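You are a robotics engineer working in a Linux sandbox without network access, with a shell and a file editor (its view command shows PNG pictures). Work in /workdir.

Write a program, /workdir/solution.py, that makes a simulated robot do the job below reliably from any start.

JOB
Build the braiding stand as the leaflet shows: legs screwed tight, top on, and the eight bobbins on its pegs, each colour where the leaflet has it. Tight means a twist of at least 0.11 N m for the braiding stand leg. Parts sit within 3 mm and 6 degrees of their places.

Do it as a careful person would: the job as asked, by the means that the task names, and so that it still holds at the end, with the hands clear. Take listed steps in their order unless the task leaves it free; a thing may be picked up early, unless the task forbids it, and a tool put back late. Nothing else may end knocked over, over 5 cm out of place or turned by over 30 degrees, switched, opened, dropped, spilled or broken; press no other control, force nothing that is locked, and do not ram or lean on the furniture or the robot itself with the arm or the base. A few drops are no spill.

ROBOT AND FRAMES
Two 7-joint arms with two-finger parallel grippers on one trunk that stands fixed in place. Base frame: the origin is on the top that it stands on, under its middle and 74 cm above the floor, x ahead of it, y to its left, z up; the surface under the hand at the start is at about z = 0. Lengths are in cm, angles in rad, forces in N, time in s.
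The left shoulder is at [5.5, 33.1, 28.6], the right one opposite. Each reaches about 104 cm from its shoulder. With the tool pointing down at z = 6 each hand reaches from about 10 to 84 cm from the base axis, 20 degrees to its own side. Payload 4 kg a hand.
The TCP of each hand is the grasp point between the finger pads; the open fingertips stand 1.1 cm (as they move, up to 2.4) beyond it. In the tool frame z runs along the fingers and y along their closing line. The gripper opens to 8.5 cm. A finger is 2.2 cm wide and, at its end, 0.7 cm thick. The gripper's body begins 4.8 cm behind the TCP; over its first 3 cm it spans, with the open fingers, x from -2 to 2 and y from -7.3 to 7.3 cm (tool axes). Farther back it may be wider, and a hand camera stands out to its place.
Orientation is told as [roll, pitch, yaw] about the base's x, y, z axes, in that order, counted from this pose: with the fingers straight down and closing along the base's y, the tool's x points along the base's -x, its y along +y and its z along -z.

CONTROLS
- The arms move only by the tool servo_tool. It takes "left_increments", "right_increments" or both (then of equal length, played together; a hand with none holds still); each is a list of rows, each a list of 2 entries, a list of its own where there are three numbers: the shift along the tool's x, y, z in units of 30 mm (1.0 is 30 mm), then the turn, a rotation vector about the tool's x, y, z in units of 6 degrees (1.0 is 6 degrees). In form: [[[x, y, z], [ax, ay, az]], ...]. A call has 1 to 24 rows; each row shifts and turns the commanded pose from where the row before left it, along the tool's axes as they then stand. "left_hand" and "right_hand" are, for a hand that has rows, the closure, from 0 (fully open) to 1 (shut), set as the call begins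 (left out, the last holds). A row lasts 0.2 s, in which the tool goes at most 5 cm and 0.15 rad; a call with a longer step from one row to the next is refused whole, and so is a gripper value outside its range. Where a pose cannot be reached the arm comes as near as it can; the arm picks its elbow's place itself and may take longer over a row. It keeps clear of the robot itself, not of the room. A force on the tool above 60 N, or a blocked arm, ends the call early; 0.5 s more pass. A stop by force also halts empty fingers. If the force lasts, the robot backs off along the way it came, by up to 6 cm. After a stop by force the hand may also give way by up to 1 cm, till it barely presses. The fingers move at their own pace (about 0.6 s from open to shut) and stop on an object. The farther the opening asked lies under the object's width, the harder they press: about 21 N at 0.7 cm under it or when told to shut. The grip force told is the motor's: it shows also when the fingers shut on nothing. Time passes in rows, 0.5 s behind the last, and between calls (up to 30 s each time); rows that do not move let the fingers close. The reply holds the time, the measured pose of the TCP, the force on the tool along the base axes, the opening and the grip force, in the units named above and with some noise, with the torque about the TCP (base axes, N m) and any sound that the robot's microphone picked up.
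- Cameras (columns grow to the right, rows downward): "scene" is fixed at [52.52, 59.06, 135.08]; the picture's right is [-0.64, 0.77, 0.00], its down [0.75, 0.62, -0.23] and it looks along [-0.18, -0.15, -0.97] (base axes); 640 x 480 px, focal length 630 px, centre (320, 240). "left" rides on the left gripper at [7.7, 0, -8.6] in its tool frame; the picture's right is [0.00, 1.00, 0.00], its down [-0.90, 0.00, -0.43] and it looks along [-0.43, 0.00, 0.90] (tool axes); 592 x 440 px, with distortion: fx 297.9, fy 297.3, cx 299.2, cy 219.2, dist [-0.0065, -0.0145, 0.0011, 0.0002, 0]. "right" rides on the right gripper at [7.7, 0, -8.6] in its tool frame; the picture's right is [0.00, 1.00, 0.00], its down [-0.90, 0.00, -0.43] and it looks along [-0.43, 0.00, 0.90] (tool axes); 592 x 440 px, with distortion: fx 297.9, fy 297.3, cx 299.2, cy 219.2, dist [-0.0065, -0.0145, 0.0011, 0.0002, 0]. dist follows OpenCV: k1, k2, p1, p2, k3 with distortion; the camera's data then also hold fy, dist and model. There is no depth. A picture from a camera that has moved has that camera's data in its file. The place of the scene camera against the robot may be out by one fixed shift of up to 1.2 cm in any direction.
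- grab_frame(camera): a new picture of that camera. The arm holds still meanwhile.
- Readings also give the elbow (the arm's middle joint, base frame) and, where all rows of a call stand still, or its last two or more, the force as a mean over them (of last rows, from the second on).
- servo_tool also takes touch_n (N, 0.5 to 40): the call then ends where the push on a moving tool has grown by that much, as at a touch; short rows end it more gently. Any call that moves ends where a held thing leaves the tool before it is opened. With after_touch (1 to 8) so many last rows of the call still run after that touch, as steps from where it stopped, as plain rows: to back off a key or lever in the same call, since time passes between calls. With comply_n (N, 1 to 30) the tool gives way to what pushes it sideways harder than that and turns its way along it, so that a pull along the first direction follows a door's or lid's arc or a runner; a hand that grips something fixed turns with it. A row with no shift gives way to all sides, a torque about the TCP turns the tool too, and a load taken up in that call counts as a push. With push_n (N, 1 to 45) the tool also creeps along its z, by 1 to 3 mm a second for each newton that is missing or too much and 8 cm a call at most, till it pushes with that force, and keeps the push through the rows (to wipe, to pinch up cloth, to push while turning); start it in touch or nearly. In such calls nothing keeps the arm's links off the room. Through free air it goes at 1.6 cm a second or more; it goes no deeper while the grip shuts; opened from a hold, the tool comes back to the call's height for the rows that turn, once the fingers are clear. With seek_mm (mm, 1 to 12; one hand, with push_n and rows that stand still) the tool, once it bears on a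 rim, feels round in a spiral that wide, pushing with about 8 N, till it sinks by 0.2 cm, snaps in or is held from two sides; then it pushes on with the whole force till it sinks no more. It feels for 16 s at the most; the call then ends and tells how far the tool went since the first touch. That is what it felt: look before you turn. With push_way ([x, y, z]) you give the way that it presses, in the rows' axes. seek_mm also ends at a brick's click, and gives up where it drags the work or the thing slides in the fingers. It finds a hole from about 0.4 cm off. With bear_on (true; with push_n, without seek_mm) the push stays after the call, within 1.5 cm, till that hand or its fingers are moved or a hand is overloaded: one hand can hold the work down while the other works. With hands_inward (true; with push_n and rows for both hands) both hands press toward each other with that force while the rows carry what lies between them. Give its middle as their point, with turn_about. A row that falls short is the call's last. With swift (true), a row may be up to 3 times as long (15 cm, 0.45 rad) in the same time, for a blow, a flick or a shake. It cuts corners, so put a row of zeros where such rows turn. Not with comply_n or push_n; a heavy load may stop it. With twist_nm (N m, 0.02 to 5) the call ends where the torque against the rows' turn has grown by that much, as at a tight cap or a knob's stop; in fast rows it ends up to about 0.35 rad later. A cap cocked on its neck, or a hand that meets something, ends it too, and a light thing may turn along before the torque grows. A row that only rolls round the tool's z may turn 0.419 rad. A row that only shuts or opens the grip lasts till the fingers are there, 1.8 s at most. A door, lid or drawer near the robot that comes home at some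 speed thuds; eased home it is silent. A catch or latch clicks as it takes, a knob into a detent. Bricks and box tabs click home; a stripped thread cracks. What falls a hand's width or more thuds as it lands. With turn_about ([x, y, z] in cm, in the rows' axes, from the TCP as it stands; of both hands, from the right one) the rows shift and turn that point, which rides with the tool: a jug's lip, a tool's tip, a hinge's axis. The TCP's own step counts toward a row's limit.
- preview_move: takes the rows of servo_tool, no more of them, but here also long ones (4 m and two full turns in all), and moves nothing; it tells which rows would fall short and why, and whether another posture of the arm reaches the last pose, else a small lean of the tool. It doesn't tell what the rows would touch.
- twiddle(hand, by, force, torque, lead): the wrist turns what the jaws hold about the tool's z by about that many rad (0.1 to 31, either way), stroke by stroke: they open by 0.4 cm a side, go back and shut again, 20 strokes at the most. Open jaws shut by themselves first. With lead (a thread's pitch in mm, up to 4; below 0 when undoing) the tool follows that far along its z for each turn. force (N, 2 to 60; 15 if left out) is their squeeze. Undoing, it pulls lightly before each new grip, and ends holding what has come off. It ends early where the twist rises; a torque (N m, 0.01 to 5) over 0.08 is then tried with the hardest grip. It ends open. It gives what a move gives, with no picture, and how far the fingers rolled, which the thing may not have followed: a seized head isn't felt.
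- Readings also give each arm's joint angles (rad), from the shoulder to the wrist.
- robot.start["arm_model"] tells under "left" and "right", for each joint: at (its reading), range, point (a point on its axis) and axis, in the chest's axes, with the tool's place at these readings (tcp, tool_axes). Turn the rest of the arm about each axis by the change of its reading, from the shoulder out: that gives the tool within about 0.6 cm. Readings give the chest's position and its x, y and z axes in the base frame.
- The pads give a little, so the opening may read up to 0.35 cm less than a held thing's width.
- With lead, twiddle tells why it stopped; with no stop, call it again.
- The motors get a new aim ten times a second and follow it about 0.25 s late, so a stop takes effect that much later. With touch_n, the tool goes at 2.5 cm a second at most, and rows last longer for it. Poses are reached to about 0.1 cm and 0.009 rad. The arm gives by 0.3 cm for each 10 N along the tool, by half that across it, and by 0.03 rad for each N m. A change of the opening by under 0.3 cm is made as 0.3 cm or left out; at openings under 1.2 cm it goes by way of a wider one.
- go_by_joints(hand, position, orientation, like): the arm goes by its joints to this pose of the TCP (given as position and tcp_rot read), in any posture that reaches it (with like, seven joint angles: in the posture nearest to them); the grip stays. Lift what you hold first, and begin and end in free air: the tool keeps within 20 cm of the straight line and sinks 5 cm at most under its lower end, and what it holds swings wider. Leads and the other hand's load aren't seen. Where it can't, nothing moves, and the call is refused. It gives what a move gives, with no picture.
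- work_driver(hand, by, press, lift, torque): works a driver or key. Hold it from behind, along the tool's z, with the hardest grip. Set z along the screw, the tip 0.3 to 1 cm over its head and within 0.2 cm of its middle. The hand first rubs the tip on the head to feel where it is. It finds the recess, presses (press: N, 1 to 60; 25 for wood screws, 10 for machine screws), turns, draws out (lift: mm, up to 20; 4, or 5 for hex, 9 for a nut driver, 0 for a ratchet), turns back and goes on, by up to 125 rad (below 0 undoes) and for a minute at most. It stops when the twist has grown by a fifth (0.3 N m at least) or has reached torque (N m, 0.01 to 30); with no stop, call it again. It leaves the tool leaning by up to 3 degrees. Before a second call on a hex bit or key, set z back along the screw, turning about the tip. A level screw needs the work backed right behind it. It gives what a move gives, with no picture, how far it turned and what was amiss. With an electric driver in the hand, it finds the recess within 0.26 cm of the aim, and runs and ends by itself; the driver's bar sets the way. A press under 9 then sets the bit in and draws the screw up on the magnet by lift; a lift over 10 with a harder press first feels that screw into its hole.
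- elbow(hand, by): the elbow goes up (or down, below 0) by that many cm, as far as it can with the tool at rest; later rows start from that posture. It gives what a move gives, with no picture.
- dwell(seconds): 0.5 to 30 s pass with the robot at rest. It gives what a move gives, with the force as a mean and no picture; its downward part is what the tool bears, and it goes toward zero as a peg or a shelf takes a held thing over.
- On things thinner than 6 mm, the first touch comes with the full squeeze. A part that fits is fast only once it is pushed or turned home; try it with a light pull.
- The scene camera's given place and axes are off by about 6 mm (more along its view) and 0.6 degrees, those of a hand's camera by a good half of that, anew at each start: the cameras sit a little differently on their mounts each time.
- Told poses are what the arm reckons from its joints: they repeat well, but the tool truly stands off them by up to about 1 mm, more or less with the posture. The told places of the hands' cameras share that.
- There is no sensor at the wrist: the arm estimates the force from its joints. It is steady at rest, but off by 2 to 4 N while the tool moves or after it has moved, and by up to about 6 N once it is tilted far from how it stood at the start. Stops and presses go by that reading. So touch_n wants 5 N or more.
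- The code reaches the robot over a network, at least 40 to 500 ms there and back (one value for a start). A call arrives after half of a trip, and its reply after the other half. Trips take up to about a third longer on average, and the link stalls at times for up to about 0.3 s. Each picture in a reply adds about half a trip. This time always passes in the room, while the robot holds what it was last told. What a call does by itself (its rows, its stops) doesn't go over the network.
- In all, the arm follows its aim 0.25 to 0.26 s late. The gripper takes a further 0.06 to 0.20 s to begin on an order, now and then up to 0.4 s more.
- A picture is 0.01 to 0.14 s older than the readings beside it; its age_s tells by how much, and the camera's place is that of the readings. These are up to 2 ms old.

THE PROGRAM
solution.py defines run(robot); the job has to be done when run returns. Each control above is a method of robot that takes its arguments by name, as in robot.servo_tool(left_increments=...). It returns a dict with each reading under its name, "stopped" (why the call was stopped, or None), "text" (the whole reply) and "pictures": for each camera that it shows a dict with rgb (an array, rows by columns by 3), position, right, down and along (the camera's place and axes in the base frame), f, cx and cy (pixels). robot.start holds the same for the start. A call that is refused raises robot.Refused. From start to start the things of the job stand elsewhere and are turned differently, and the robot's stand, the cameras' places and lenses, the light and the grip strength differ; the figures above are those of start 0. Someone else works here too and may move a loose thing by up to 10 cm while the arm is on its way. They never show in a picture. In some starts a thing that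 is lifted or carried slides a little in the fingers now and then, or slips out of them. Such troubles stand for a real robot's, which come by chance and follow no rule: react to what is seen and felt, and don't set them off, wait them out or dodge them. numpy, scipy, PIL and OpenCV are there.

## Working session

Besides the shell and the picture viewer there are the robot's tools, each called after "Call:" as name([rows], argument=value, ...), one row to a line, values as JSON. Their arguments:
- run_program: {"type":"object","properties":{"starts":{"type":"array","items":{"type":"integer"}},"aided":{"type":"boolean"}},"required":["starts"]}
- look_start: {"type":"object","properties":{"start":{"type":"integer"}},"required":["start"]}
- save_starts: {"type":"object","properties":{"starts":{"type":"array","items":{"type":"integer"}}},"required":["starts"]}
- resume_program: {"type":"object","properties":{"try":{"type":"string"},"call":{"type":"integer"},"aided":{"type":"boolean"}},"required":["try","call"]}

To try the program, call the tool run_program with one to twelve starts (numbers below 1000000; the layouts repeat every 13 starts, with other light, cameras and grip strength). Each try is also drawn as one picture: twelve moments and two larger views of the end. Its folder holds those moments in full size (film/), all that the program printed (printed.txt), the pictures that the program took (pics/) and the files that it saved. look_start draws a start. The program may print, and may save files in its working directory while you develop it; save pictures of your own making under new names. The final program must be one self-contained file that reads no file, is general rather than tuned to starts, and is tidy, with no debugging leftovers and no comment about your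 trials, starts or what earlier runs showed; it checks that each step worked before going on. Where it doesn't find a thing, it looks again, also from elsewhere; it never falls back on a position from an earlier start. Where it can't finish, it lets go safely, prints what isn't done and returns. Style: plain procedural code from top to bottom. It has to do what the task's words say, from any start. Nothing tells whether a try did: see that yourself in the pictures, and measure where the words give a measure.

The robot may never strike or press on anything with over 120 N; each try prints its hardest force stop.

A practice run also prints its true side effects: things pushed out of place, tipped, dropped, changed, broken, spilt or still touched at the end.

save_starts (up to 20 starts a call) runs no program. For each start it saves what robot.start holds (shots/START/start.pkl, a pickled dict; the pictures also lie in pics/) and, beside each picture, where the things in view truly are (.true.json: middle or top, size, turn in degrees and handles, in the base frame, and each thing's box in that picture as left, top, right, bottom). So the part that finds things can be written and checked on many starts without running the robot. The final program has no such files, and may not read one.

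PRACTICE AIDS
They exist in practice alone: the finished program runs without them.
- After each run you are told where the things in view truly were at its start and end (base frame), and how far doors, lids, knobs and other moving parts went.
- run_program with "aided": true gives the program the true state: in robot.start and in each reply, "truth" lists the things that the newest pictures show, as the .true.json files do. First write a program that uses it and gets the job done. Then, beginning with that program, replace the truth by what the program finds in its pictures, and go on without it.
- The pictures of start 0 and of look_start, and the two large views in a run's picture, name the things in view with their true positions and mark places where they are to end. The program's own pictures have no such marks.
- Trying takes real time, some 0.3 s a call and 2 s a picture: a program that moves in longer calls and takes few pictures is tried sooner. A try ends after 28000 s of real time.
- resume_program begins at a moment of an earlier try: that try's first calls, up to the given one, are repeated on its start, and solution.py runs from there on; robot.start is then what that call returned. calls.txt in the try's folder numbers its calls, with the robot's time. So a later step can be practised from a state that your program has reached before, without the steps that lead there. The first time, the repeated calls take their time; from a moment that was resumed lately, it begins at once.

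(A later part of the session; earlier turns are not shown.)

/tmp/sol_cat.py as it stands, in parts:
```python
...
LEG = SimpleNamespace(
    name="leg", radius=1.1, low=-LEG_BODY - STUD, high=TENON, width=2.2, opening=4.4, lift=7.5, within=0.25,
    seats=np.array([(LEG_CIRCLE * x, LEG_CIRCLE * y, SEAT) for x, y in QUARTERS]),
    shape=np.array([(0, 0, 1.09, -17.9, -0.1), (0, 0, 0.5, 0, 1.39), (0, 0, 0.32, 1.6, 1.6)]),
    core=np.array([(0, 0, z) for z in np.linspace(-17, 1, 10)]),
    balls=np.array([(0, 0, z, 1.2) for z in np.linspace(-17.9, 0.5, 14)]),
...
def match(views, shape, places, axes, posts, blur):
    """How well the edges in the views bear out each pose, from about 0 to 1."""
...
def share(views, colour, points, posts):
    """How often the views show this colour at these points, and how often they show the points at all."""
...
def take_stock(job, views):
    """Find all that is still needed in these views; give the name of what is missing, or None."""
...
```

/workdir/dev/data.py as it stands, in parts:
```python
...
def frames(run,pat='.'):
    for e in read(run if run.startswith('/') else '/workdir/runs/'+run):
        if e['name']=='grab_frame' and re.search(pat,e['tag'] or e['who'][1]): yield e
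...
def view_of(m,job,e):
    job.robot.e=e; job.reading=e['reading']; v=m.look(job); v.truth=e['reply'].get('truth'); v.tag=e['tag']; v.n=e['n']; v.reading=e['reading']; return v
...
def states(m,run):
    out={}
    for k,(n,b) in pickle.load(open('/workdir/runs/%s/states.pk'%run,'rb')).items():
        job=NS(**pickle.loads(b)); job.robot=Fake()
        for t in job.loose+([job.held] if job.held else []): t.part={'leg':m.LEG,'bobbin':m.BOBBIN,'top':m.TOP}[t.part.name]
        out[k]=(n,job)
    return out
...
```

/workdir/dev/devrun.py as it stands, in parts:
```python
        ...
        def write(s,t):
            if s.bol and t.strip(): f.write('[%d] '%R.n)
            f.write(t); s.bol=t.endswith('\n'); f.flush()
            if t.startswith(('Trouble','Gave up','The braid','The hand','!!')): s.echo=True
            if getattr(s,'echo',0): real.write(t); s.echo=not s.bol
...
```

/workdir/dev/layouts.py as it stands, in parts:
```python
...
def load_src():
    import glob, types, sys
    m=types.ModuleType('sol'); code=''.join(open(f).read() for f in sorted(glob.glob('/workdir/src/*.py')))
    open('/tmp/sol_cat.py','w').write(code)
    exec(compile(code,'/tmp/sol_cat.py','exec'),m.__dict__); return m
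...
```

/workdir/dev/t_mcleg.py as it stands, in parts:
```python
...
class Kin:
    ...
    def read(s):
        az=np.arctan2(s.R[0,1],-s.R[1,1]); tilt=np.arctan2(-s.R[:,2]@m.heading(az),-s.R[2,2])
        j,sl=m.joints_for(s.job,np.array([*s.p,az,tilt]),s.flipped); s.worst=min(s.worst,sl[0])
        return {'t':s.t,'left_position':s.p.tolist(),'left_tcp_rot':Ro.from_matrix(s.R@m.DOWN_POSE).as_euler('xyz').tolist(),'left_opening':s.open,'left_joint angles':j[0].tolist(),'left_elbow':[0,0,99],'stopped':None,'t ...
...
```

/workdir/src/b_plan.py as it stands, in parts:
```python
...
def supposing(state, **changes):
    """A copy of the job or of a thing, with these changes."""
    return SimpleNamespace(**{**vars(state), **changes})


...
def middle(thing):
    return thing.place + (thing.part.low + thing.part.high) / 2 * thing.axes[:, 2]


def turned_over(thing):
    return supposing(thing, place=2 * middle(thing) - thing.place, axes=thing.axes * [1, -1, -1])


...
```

View /workdir/v/a.png

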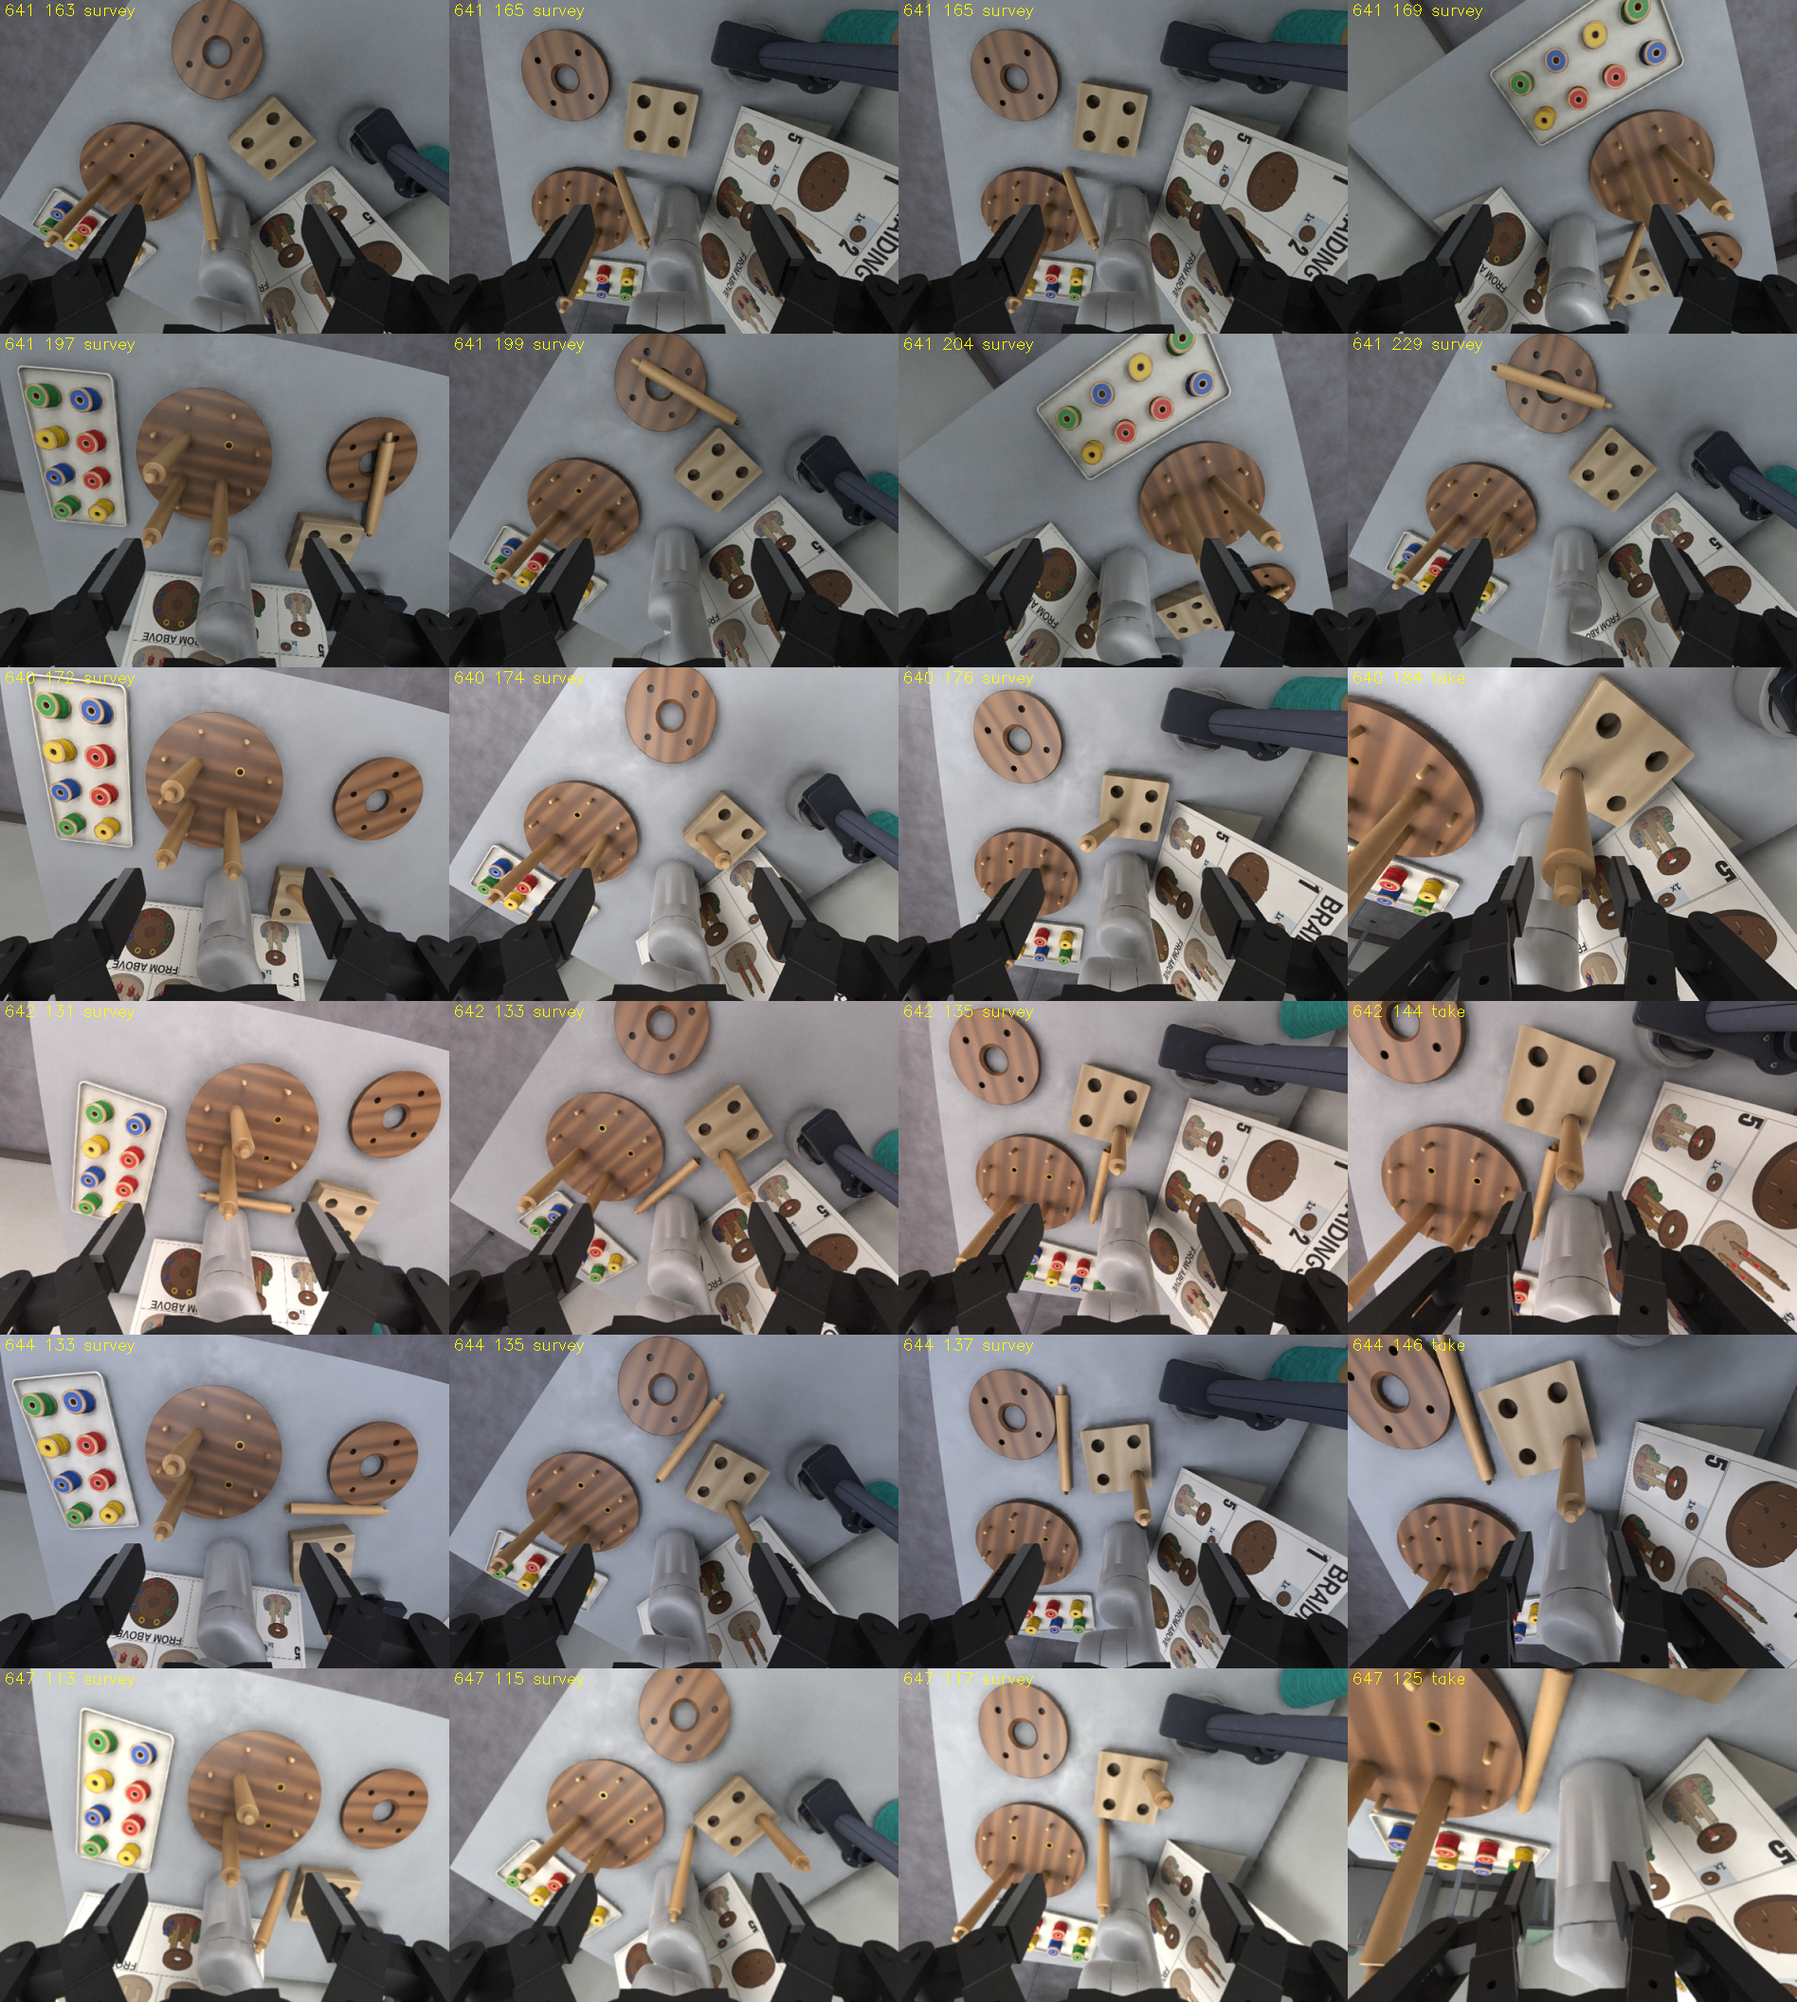

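```bash
cd /workdir; export OMP_NUM_THREADS=1; F='^\[[0-9]*\] \(foot\|bobbin\|top\|leg wood \[0.[0-9]*\] tint\|twiddle\|elbow\|stock\|== \)'; for s in 642 646 649 647; do echo; echo == $s; sed -n '/!! slip/,/FAKING\|FAILED\|mount_bobbin/p' runs/023_start$s/out.txt | grep -v "$F" | sed 's/np.float64//g' | grep -v "pale wood \[0.[0-4][0-9]*, 0.[0-4][0-9]*, 0.[0-4][0-9]*\]" | cut -c1-150 | head -$([ $s = 642 ] && echo 42 || echo 17); done
```

```text
== 642
[124] !! slip of ('leg', 2) at [22.3 26.6 16.5] tilt 0.0
[126] Trouble in mount_leg: the arm stopped on its way: the held thing left the tool (injected)
[139] leg pale wood [0.78, 0.78, 0.78] tint 0.97 250 [12.27 28.96  1.08] [-0.02 -1.    0.01]
[139] choose [((1.02), [10.55, 14.63, 18.49, 4.96, 0.0], False), ((-8.66), [10.55, 14.63, 18.49, 0.28, 0.35], True)]
[139] choose [((-99.0), [12.07, 20.54, 2.46, -1.59, 0.83], False), ((-99.0), [12.07, 20.54, 2.46, -1.59, 0.83], True)]
[147] choose [((0.66), [23.26, 28.24, 18.88, 0.23, 0.0], False), ((-99.0), [23.26, 28.24, 18.88, 0.23, 0.0], True)]
[150] load 0.6 114 [-0.12 -0.12  0.02] [-0.2  0.1]
[154] load 0.64 115 [0.01 0.02 0.01] [ 0.3 -0.3]
[158] sunk 0.69 of 0.7250000000000001 [1.5, 1.0, 2.1] True
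[171] seat leg 0.65 119 0.92 [ 0.   -0.01  0.05] [0. 0.]
[171] choose [((7.99), [12.08, 20.89, 2.75, -1.59, 0.52], False), ((-99.0), [12.07, 20.54, 2.46, -1.59, 0.83], True)]
[179] choose [((-0.24), [31.24, 26.64, 19.47, 2.12, -1.05], False), ((-1.94), [31.33, 26.7, 19.47, 2.18, -1.05], True)]
[184] load 0.31 116 [-0.23  0.1  -1.3 ] [0.1 0.2]
[184] Trouble in mount_leg: the leg is not in the fingers as it was
[185] choose [((-0.24), [31.24, 26.64, 19.47, 2.12, -1.05], False), ((-1.94), [31.33, 26.7, 19.47, 2.18, -1.05], True)]
[187] load 0.37 116 [-0.18  0.03 -1.34] [ 0.2 -0.7]
[191] load 0.41 119 [-0.08  0.12 -0.3 ] [ 0.5 -0.6]
[195] sunk 0.82 of 0.7250000000000001 [3.3, 1.7, 3.2] True
[219] seat leg 0.06 121 0.92 [ 0.   -0.   -0.12] [0. 0.]
[219] Trouble in mount_leg: the leg does not sit where it belongs
[232] leg pale wood [0.79, 0.82, 0.82] tint 0.97 261 [24.86 16.99  2.83] [0.41 0.89 0.19]
[232] choose [((5.6), [24.68, 16.6, 4.56, 1.14, -0.3], False), ((5.3), [24.68, 16.6, 4.56, 1.14, -0.3], True)]
[240] choose [((-99.0), [28.74, 27.45, 11.3, 0.3, -1.69], False), ((-99.0), [28.74, 27.45, 11.3, 0.3, -1.69], True)]
[240] choose [((2.32), [34.31, 7.24, 4.6, 0.0, -0.12], False), ((-99.0), [31.31, 7.24, 4.6, 0.0, -0.12], True)]
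[244] Trouble in mount_leg: the leg needs another grip
[257] leg pale wood [0.8, 0.8, 0.42] tint 0.97 292 [34.62  7.16  2.79] [ 1.   -0.01 -0.01]
[257] leg pale wood [0.8, 0.8, 0.8] tint 0.97 292 [34.62  7.16  2.79] [ 1.   -0.01 -0.01]
[257] leg pale wood [0.26, 0.53, 0.2] tint 0.50 66 [23.19 28.23  4.38] [0.05 0.03 1.  ]
[257] choose [((-99.0), [23.59, 28.44, 11.71, 0.0, 0.0], False), ((-99.0), [23.59, 28.44, 11.71, 0.0, 0.0], True)]
[257] Trouble in mount_leg: the hand cannot get at a leg
[272] leg pale wood [0.83, 0.83, 0.39] tint 0.96 238 [34.63  7.13  2.74] [ 1.   -0.01 -0.  ]
[272] leg pale wood [0.83, 0.82, 0.54] tint 0.96 238 [34.63  7.13  2.74] [ 1.   -0.01 -0.  ]
[272] leg pale wood [0.63, 0.39, 0.33] tint 0.50 92 [30.83 35.48  4.29] [-0.01 -0.01  1.  ]
[272] choose [((-99.0), [30.77, 35.37, 11.64, 0.0, 0.0], False), ((-99.0), [30.77, 35.37, 11.64, 0.0, 0.0], True)]
[272] Trouble in mount_leg: the hand cannot get at a leg
[284] leg pale wood [0.81, 0.81, 0.6] tint 0.97 259 [34.6   7.16  2.74] [ 1.   -0.01 -0.  ]
[284] leg pale wood [0.81, 0.82, 0.8] tint 0.97 259 [34.61  7.16  2.74] [ 1.   -0.01 -0.  ]
[288] leg pale wood [0.8, 0.8, 0.61] tint 0.98 426 [34.68  7.16  2.75] [ 1.   -0.01 -0.  ]
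[288] leg pale wood [0.8, 0.8, 0.8] tint 0.98 427 [34.67  7.16  2.75] [ 1.   -0.01 -0.  ]
[293] leg pale wood [0.8, 0.8, 0.8] tint 0.98 521 [34.65  7.15  2.73] [ 1.   -0.01 -0.  ]
[293] leg pale wood [0.8, 0.8, 0.8] tint 0.98 521 [34.65  7.15  2.73] [ 1.   -0.01 -0.  ]
[294] !! scene: [('nd top', [34.4, 7.4, 0.8], 0), ('nd leg', [34.5, 7.3, 2.7], 90)]

== 646
[92] !! slip of ('leg', 0) at [26.7 32.3 17.2] tilt 0.0
[94] Trouble in mount_leg: the arm stopped on its way: the held thing left the tool (injected)
[107] leg pale wood [0.79, 0.49, 0.49] tint 0.97 230 [21.64 41.39  3.36] [-0.35  0.93 -0.  ]
[107] choose [((0.92), [12.33, 18.17, 18.51, 5.1, 0.09], False), ((-8.74), [12.33, 18.17, 18.51, 0.35, 0.35], True)]
[107] choose [((1.14), [11.43, 11.85, 18.5, 4.96, 0.0], False), ((-8.73), [11.43, 11.85, 18.5, 0.56, 0.35], True)]
[107] choose [((8.52), [18.65, 49.27, 4.65, 1.93, 0.84], False), ((4.62), [18.83, 48.8, 5.07, 1.93, 0.3], True)]
[115] choose [((0.32), [32.1, 42.08, 19.84, 2.48, -0.73], False), ((-1.68), [32.1, 42.08, 19.84, 2.48, -0.73], True)]
[120] !! put back ('leg', 0)
[120] choose [((2.36), [43.73, 14.13, 3.98, 0.0, 0.84], False), ((1.34), [43.0, 17.54, 3.98, 0.42, 0.84], True)]
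[127] Trouble in mount_leg: injected put back
[139] leg pale wood [0.78, 0.78, 0.78] tint 0.97 264 [35.08 14.1   2.84] [ 1.   -0.01 -0.01]
[139] choose [((0.92), [12.32, 18.17, 18.52, 5.1, 0.09], False), ((-8.74), [12.32, 18.17, 18.52, 0.35, 0.35], True)]
[139] choose [((1.14), [11.43, 11.84, 18.52, 4.96, 0.0], False), ((-8.73), [11.43, 11.84, 18.52, 0.63, 0.35], True)]
[139] choose [((9.07), [43.51, 14.05, 4.1, -0.01, 0.84], False), ((7.93), [43.51, 14.05, 4.1, -0.01, 0.84], True)]
[146] choose [((0.32), [32.16, 42.05, 19.85, 2.48, -0.72], False), ((-1.68), [32.16, 42.05, 19.85, 2.48, -0.72], True)]
[150] load 0.58 85 [-0.09  0.1  -0.21] [0.1 0.6]
[153] load 0.59 84 [ 0.03 -0.01 -0.08] [0.2 0. ]

== 649
[97] !! slip of ('leg', 0) at [19.6 25.2 17.9] tilt 0.0
[99] Trouble in mount_leg: the arm stopped on its way: the held thing left the tool (injected)
[112] leg pale wood [0.86, 0.6, 0.68] tint 0.97 193 [11.48 34.82  1.15] [-0.33  0.94 -0.  ]
[112] choose [((0.74), [8.22, 18.69, 18.53, 4.89, 0.17], False), ((-8.95), [8.22, 18.69, 18.53, 0.07, 0.35], True)]
[112] choose [((0.91), [6.43, 12.56, 18.43, 5.17, 0.0], False), ((-8.92), [6.43, 12.56, 18.43, 0.42, 0.26], True)]
[112] choose [((8.35), [8.76, 42.56, 2.65, 1.91, 0.63], False), ((-99.0), [8.69, 42.77, 2.45, 1.91, 0.84], True)]
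[119] choose [((0.27), [32.35, 41.76, 19.57, 2.47, -0.94], False), ((-1.68), [32.35, 41.76, 19.57, 2.47, -0.94], True)]
[123] load 0.22 105 [ 0.09 -0.32  0.12] [-0.1 -0.4]
[123] Trouble in mount_leg: the leg is not in the fingers as it was
[124] choose [((2.45), [41.03, 12.63, 4.31, 0.0, 0.63], False), ((1.43), [40.32, 15.94, 4.31, 0.42, 0.63], True)]
[125] Trouble in mount_leg: the arm stopped on its way: stopped in row 14 (left hand): the held thing left the tool; the commanded pose is now the mea
[140] leg pale wood [0.37, 0.73, 0.32] tint 0.50 100 [ 6.44 12.51 11.22] [ 0. -0.  1.]
[144] leg pale wood [0.76, 0.27, 0.71] tint 0.50 208 [ 8.22 18.69 11.15] [ 0. -0.  1.]
[149] leg pale wood [0.76, 0.79, 0.22] tint 0.50 252 [ 8.19 18.68 11.13] [ 0. -0.  1.]
[150] !! scene: [('nd top', [31.4, 12.6, 0.8], 0), ('nd leg', [91.3, 46.1, -72.9], 90)]
[150] !! FAKING ('leg', 0)

== 647
[106] !! slip of ('leg', 2) at [12.9 20.9 17.8] tilt 1.0
[108] Trouble in mount_leg: the arm stopped on its way: the held thing left the tool (injected)
[121] leg pale wood [0.78, 0.38, 0.35] tint 0.98 298 [11.49 25.18  9.51] [-0.13  0.4   0.91]
[121] choose [((0.59), [6.34, 9.37, 18.54, 6.21, 0.09], False), ((-8.72), [6.34, 9.37, 18.54, 0.07, 0.35], True)]
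[121] choose [((5.53), [11.94, 23.8, 9.7, 5.03, 0.6], False), ((-99.0), [10.67, 27.73, 17.91, 1.88, -0.3], True)]
[125] Trouble in mount_leg: the leg is not where it was
[137] leg pale wood [0.77, 0.77, 0.63] tint 0.90 289 [14.18 29.96  1.09] [ 0.02  1.   -0.01]
[137] choose [((0.6), [6.37, 9.36, 18.54, 6.21, 0.09], False), ((-8.72), [6.37, 9.36, 18.54, 0.07, 0.35], True)]
[137] choose [((-99.0), [14.37, 38.39, 2.34, 1.55, 0.85], False), ((-99.0), [14.37, 38.39, 2.34, 1.55, 0.85], True)]
[145] choose [((0.8), [23.28, 28.27, 18.85, 0.23, 0.08], False), ((-99.0), [23.28, 28.27, 18.85, 0.23, 0.08], True)]
[147] load 0.58 94 [-0.05  0.03 -0.01] [-0.5 -0.7]
[151] load 0.63 99 [-0.04  0.01 -0.06] [ 0.  -0.3]
[155] sunk 0.77 of 0.7250000000000001 [-0.3, 0.9, 1.8] True
[168] seat leg 0.53 122 0.92 [0.   0.   0.02] [0. 0.]
[168] choose [((-99.0), [14.37, 38.39, 2.34, 1.55, 0.85], False), ((-99.0), [14.37, 38.39, 2.34, 1.55, 0.85], True)]
[168] Trouble in mount_leg: the hand cannot get at a leg
[180] leg pale wood [0.79, 0.78, 0.34] tint 0.90 271 [14.01 29.99  1.01] [ 0.02  1.   -0.  ]
```

```bash
cd /workdir; export OMP_NUM_THREADS=1; python - <<'E'
s=open('dev/data.py').read()
s+='''
def surveys(m,run):
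    """(n, job, frames) for the first take_stock of each later survey"""
    out=open('/workdir/runs/%s/out.txt'%run).read(); st=states(m,run); es=list(frames(run,'^survey$'))
    stocks=[(int(n),b) for n,b in re.findall(r'\\[(\\d+)\\] stock (\\[.*?\\]) \\[',out)]; prev=0
    for n,built in stocks:
        fr=[e for e in es if prev<e['n']<=n]; prev=n
        if n<20 or len(fr)<4: continue
        job=m.supposing(max((s for s in st.values() if s[0]<=n),key=lambda s:s[0])[1]); job.built=set(eval(built)); job.held=None
        yield n,job,fr[-4:]
'''
open('dev/data.py','w').write(s)
E
cat > dev/t_x.py <<'E'
from data import *
import io,contextlib
m=load_src()
sl=m.slide
def slide(views,leg,posts):
    for way in [leg] if leg.axes[2, 2] > 0.5 else [leg, m.turned_over(leg)]:
        d=np.arange(-6.6, 6.7, 0.2); places = way.place + d[:, None] * way.axes[:, 2]
        edges = m.match(views, m.LEG.shape, places, way.axes, posts, 1.2)
        sc=3 * edges[3:-3] - edges[:-6] - edges[6:]; k=np.argsort(-sc)[:3]
        tw=[m.share(views,c,places+z*way.axes[:,2],posts)[0][3+k[0]].round(2) for c in('wood','pale wood') for z in (0.8,m.LEG.low+0.5)]
        sys.stderr.write('  %s %s best %s %s e=%s %s\n'%(m.middle(way).round(1),way.axes[:,2].round(2),d[3+k].round(1),sc[k].round(2),edges[3+k].round(2),tw))
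    return sl(views,leg,posts)
fs=m.find_stray_leg
def f2(*a):
    m.slide=slide; fs(*a); m.slide=sl
m.find_stray_leg=f2
for run,ns in (('023_start641',(169,204,235)),):
  for n,job,fr in surveys(m,run):
    if n not in ns: continue
    print(n,{(tuple(t['centre']),t['tilt']) for e in fr for t in e['reply']['truth'] if t['name'].endswith('leg') and t['tilt']>3},flush=True)
    V=[view_of(m,job,e) for e in fr]
    with contextlib.redirect_stdout(io.StringIO()): m.take_stock(job,V)
E
python dev/t_x.py
```

```text
169 {((15.6, 28.9, 9.2), 28), ((15.6, 28.8, 9.2), 28), ((15.6, 28.9, 9.3), 28)}
204 {((26.5, 8.0, 2.7), 90)}
235 {((30.4, 10.0, 2.7), 90)}  [30.  37.2  1.1] [0.27 0.96 0.  ] best [ 2.6 -0.4  2.8] [0.62 0.56 0.56] e=[0.21 0.19 0.17] [np.float32(0.0), np.float32(0.0), np.float32(0.0), np.float32(0.0)]
  [30.  37.2  1.1] [-0.27 -0.96 -0.  ] best [-0.6 -3.4 -0.8] [0.57 0.47 0.47] e=[0.2  0.2  0.18] [np.float32(0.0), np.float32(0.0), np.float32(0.0), np.float32(0.0)]
  [17.1 30.1  2.8] [-0.87  0.42  0.26] best [ 4.2  0.  -0.4] [0.25 0.25 0.25] e=[0.21 0.24 0.24] [np.float32(0.0), np.float32(0.0), np.float32(0.0), np.float32(0.0)]
  [17.1 30.1  2.8] [ 0.87 -0.42 -0.26] best [2.2 0.4 1. ] [0.21 0.21 0.21] e=[0.2 0.2 0.2] [np.float32(0.0), np.float32(0.0), np.float32(0.0), np.float32(0.0)]
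  [29.5 36.6  1. ] [0.43 0.9  0.01] best [-0.4  2.6 -0.2] [0.7  0.61 0.56] e=[0.24 0.19 0.21] [np.float32(0.0), np.float32(0.0), np.float32(0.0), np.float32(0.0)]
  [29.5 36.6  1. ] [-0.43 -0.9  -0.01] best [-3.6 -0.6 -3.4] [0.6  0.57 0.46] e=[0.21 0.19 0.19] [np.float32(0.0), np.float32(0.0), np.float32(0.0), np.float32(0.0)]
  [17.2 29.2  4.1] [-0.83  0.54  0.11] best [2.6 4.6 4.4] [0.21 0.21 0.2 ] e=[0.19 0.18 0.18] [np.float32(0.0), np.float32(0.0), np.float32(0.0), np.float32(0.0)]
  [17.2 29.2  4.1] [ 0.83 -0.54 -0.11] best [-2.  -2.2 -1.8] [0.17 0.16 0.16] e=[0.16 0.15 0.15] [np.float32(0.0), np.float32(0.0), np.float32(0.0), np.float32(0.0)]
  [17.  29.4  4.5] [-0.9   0.42  0.09] best [-2.2 -2.4 -2. ] [0.17 0.17 0.16] e=[0.15 0.15 0.15] [np.float32(0.0), np.float32(0.0), np.float32(0.0), np.float32(0.0)]
  [17.  29.4  4.5] [ 0.9  -0.42 -0.09] best [ 2.8 -3.4  2.6] [0.14 0.14 0.14] e=[0.12 0.08 0.12] [np.float32(0.0), np.float32(0.0), np.float32(0.0), np.float32(0.0)]
  [13.3 14.   3.9] [0.69 0.71 0.15] best [-5.2 -5.  -5.4] [0.2  0.16 0.14] e=[0.08 0.07 0.06] [np.float32(1.0), np.float32(0.0), np.float32(1.0), np.float32(0.0)]
  [13.3 14.   3.9] [-0.69 -0.71 -0.15] best [1.4 1.2 4.4] [0.12 0.12 0.1 ] e=[0.05 0.05 0.04] [np.float32(0.0), np.float32(0.5), np.float32(0.0), np.float32(0.5)]
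  [15.1 29.1  9.8] [-0.35  0.06  0.93] best [ 3.2 -0.4  3.4] [0.42 0.41 0.41] e=[0.38 0.33 0.38] [np.float32(0.0), np.float32(0.75), np.float32(0.0), np.float32(0.75)]
  [15.6 29.  10.2] [-0.21  0.2   0.96] best [-1.4  0.   4.8] [0.29 0.29 0.28] e=[0.25 0.24 0.26] [np.float32(0.5), np.float32(0.33), np.float32(0.5), np.float32(0.33)]
  [23.4 36.4 10.4] [0.1  0.01 0.99] best [3.6 3.4 3.8] [0.46 0.42 0.42] e=[0.33 0.32 0.32] [np.float32(1.0), np.float32(0.0), np.float32(1.0), np.float32(0.0)]
  [27.3  8.1  2.3] [-0.96 -0.26  0.08] best [ 1.2  1.4 -0.2] [0.66 0.66 0.59] e=[0.48 0.48 0.45] [np.float32(0.91), np.float32(0.0), np.float32(0.91), np.float32(0.0)]
  [27.3  8.1  2.3] [ 0.96  0.26 -0.08] best [-0.8 -1.  -0.6] [0.68 0.61 0.61] e=[0.5  0.48 0.49] [np.float32(0.0), np.float32(0.98), np.float32(0.0), np.float32(0.98)]
  [25.2  7.8  1.3] [ 0.95  0.3  -0.03] best [3.8 1.4 1.6] [0.52 0.49 0.47] e=[0.32 0.39 0.38] [np.float32(0.0), np.float32(1.0), np.float32(0.0), np.float32(1.0)]
  [25.2  7.8  1.3] [-0.95 -0.3   0.03] best [-0.8 -1.  -0.6] [0.48 0.45 0.42] e=[0.34 0.33 0.33] [np.float32(0.86), np.float32(0.0), np.float32(0.86), np.float32(0.0)]
  [26.5  7.7  2.3] [ 0.97  0.22 -0.06] best [ 0.   0.2 -0.2] [0.64 0.59 0.53] e=[0.44 0.43 0.41] [np.float32(1.0), np.float32(1.0), np.float32(0.65), np.float32(1.0)]
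  [26.5  7.7  2.3] [-0.97 -0.22  0.06] best [0.4 0.6 0.2] [0.66 0.6  0.55] e=[0.45 0.44 0.42] [np.float32(1.0), np.float32(1.0), np.float32(1.0), np.float32(0.59)]
  [29.6  9.6  2.7] [0.91 0.42 0.02] best [1.2 1.4 1. ] [0.76 0.7  0.63] e=[0.51 0.5  0.48] [np.float32(0.94), np.float32(1.0), np.float32(0.94), np.float32(1.0)]
  [29.6  9.6  2.7] [-0.91 -0.42 -0.02] best [-0.8 -0.6 -1. ] [0.87 0.81 0.68] e=[0.57 0.55 0.51] [np.float32(1.0), np.float32(1.0), np.float32(1.0), np.float32(1.0)]
  [30.3 10.   2.7] [-0.91 -0.41  0.01] best [ 0.   0.2 -0.2] [0.89 0.84 0.66] e=[0.58 0.56 0.51] [np.float32(1.0), np.float32(0.94), np.float32(1.0), np.float32(0.94)]
  [30.3 10.   2.7] [ 0.91  0.41 -0.01] best [0.4 0.6 0.2] [0.8  0.69 0.68] e=[0.53 0.51 0.5 ] [np.float32(0.64), np.float32(1.0), np.float32(0.64), np.float32(1.0)]
  [31.4 11.   3.5] [-0.93 -0.3   0.19] best [ 0.   1.4 -0.2] [0.41 0.41 0.4 ] e=[0.32 0.31 0.31] [np.float32(0.67), np.float32(0.0), np.float32(0.33), np.float32(0.0)]
  [31.4 11.   3.5] [ 0.93  0.3  -0.19] best [-1.  -1.2 -0.8] [0.48 0.42 0.4 ] e=[0.32 0.3  0.3 ] [np.float32(0.8), np.float32(0.0), np.float32(0.8), np.float32(0.0)]
  [30.3 10.   2.7] [-0.91 -0.41  0.01] best [ 0.   0.2 -0.2] [0.9  0.83 0.68] e=[0.58 0.56 0.52] [np.float32(1.0), np.float32(0.96), np.float32(1.0), np.float32(0.96)]
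  [30.3 10.   2.7] [ 0.91  0.41 -0.01] best [0.4 0.6 0.2] [0.8  0.7  0.67] e=[0.53 0.51 0.49] [np.float32(0.68), np.float32(1.0), np.float32(0.68), np.float32(1.0)]
  [29.6  9.6  2.7] [0.91 0.42 0.02] best [1.2 1.4 1. ] [0.76 0.7  0.63] e=[0.51 0.5  0.47] [np.float32(0.95), np.float32(1.0), np.float32(0.95), np.float32(1.0)]
  [29.6  9.6  2.7] [-0.91 -0.42 -0.02] best [-0.8 -0.6 -1. ] [0.87 0.8  0.68] e=[0.57 0.55 0.51] [np.float32(1.0), np.float32(1.0), np.float32(1.0), np.float32(1.0)]
  [30.1 10.8  4.1] [-0.94 -0.3   0.17] best [ 0.   0.2 -1.6] [0.43 0.42 0.38] e=[0.32 0.31 0.31] [np.float32(0.0), np.float32(0.98), np.float32(0.0), np.float32(0.98)]
  [30.1 10.8  4.1] [ 0.94  0.3  -0.17] best [0.4 0.2 0.6] [0.59 0.51 0.43] e=[0.35 0.33 0.32] [np.float32(0.7), np.float32(0.0), np.float32(0.7), np.float32(0.0)]
  [23.2 36.3 10.4] [ 0.11 -0.    0.99] best [3.4 3.6 3.2] [0.48 0.47 0.41] e=[0.34 0.33 0.32] [np.float32(1.0), np.float32(0.0), np.float32(1.0), np.float32(0.0)]
  [26.7  8.2 10.5] [0.26 0.09 0.96] best [0.  0.2 1. ] [0.17 0.16 0.15] e=[0.14 0.13 0.13] [np.float32(0.5), np.float32(0.0), np.float32(0.5), np.float32(0.0)]
  [30.1 43.8 10.3] [-0.03  0.14  0.99] best [ 3.4  3.2 -2.2] [0.28 0.26 0.25] e=[0.17 0.17 0.22] [np.float32(0.33), np.float32(0.0), np.float32(0.33), np.float32(0.0)]
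```

```bash
cd /workdir; ls; wc -l src/*; ls dev
```

```text
dev
pics
runs
shots
solution.py
src
start0
v
  105 src/a_head.py
  271 src/b_plan.py
  141 src/c_move.py
  148 src/d_see.py
  304 src/e_find.py
  518 src/f_steps.py
 1487 total
README_needed
__pycache__
build.py
cv.py
data.py
devrun.py
drv1.py
ed.py
ev.py
ev2.py
ex.py
final_v1.py
frompics.py
inject.py
kin.py
layouts.py
logrobot.py
reach.py
show.py
src_v1
src_v2a
src_v2b
t409.py
t_630.py
t_cal.py
t_dim.py
t_elbow.py
t_legfind.py
t_legs.py
t_load.py
t_lying.py
t_mc.py
t_mcleg.py
t_path.py
t_plan.py
t_slips.py
t_stock.py
t_survey.py
t_track.py
t_x.py
t_y.py
x1.py
x2.py
x3.py
x4.py
```

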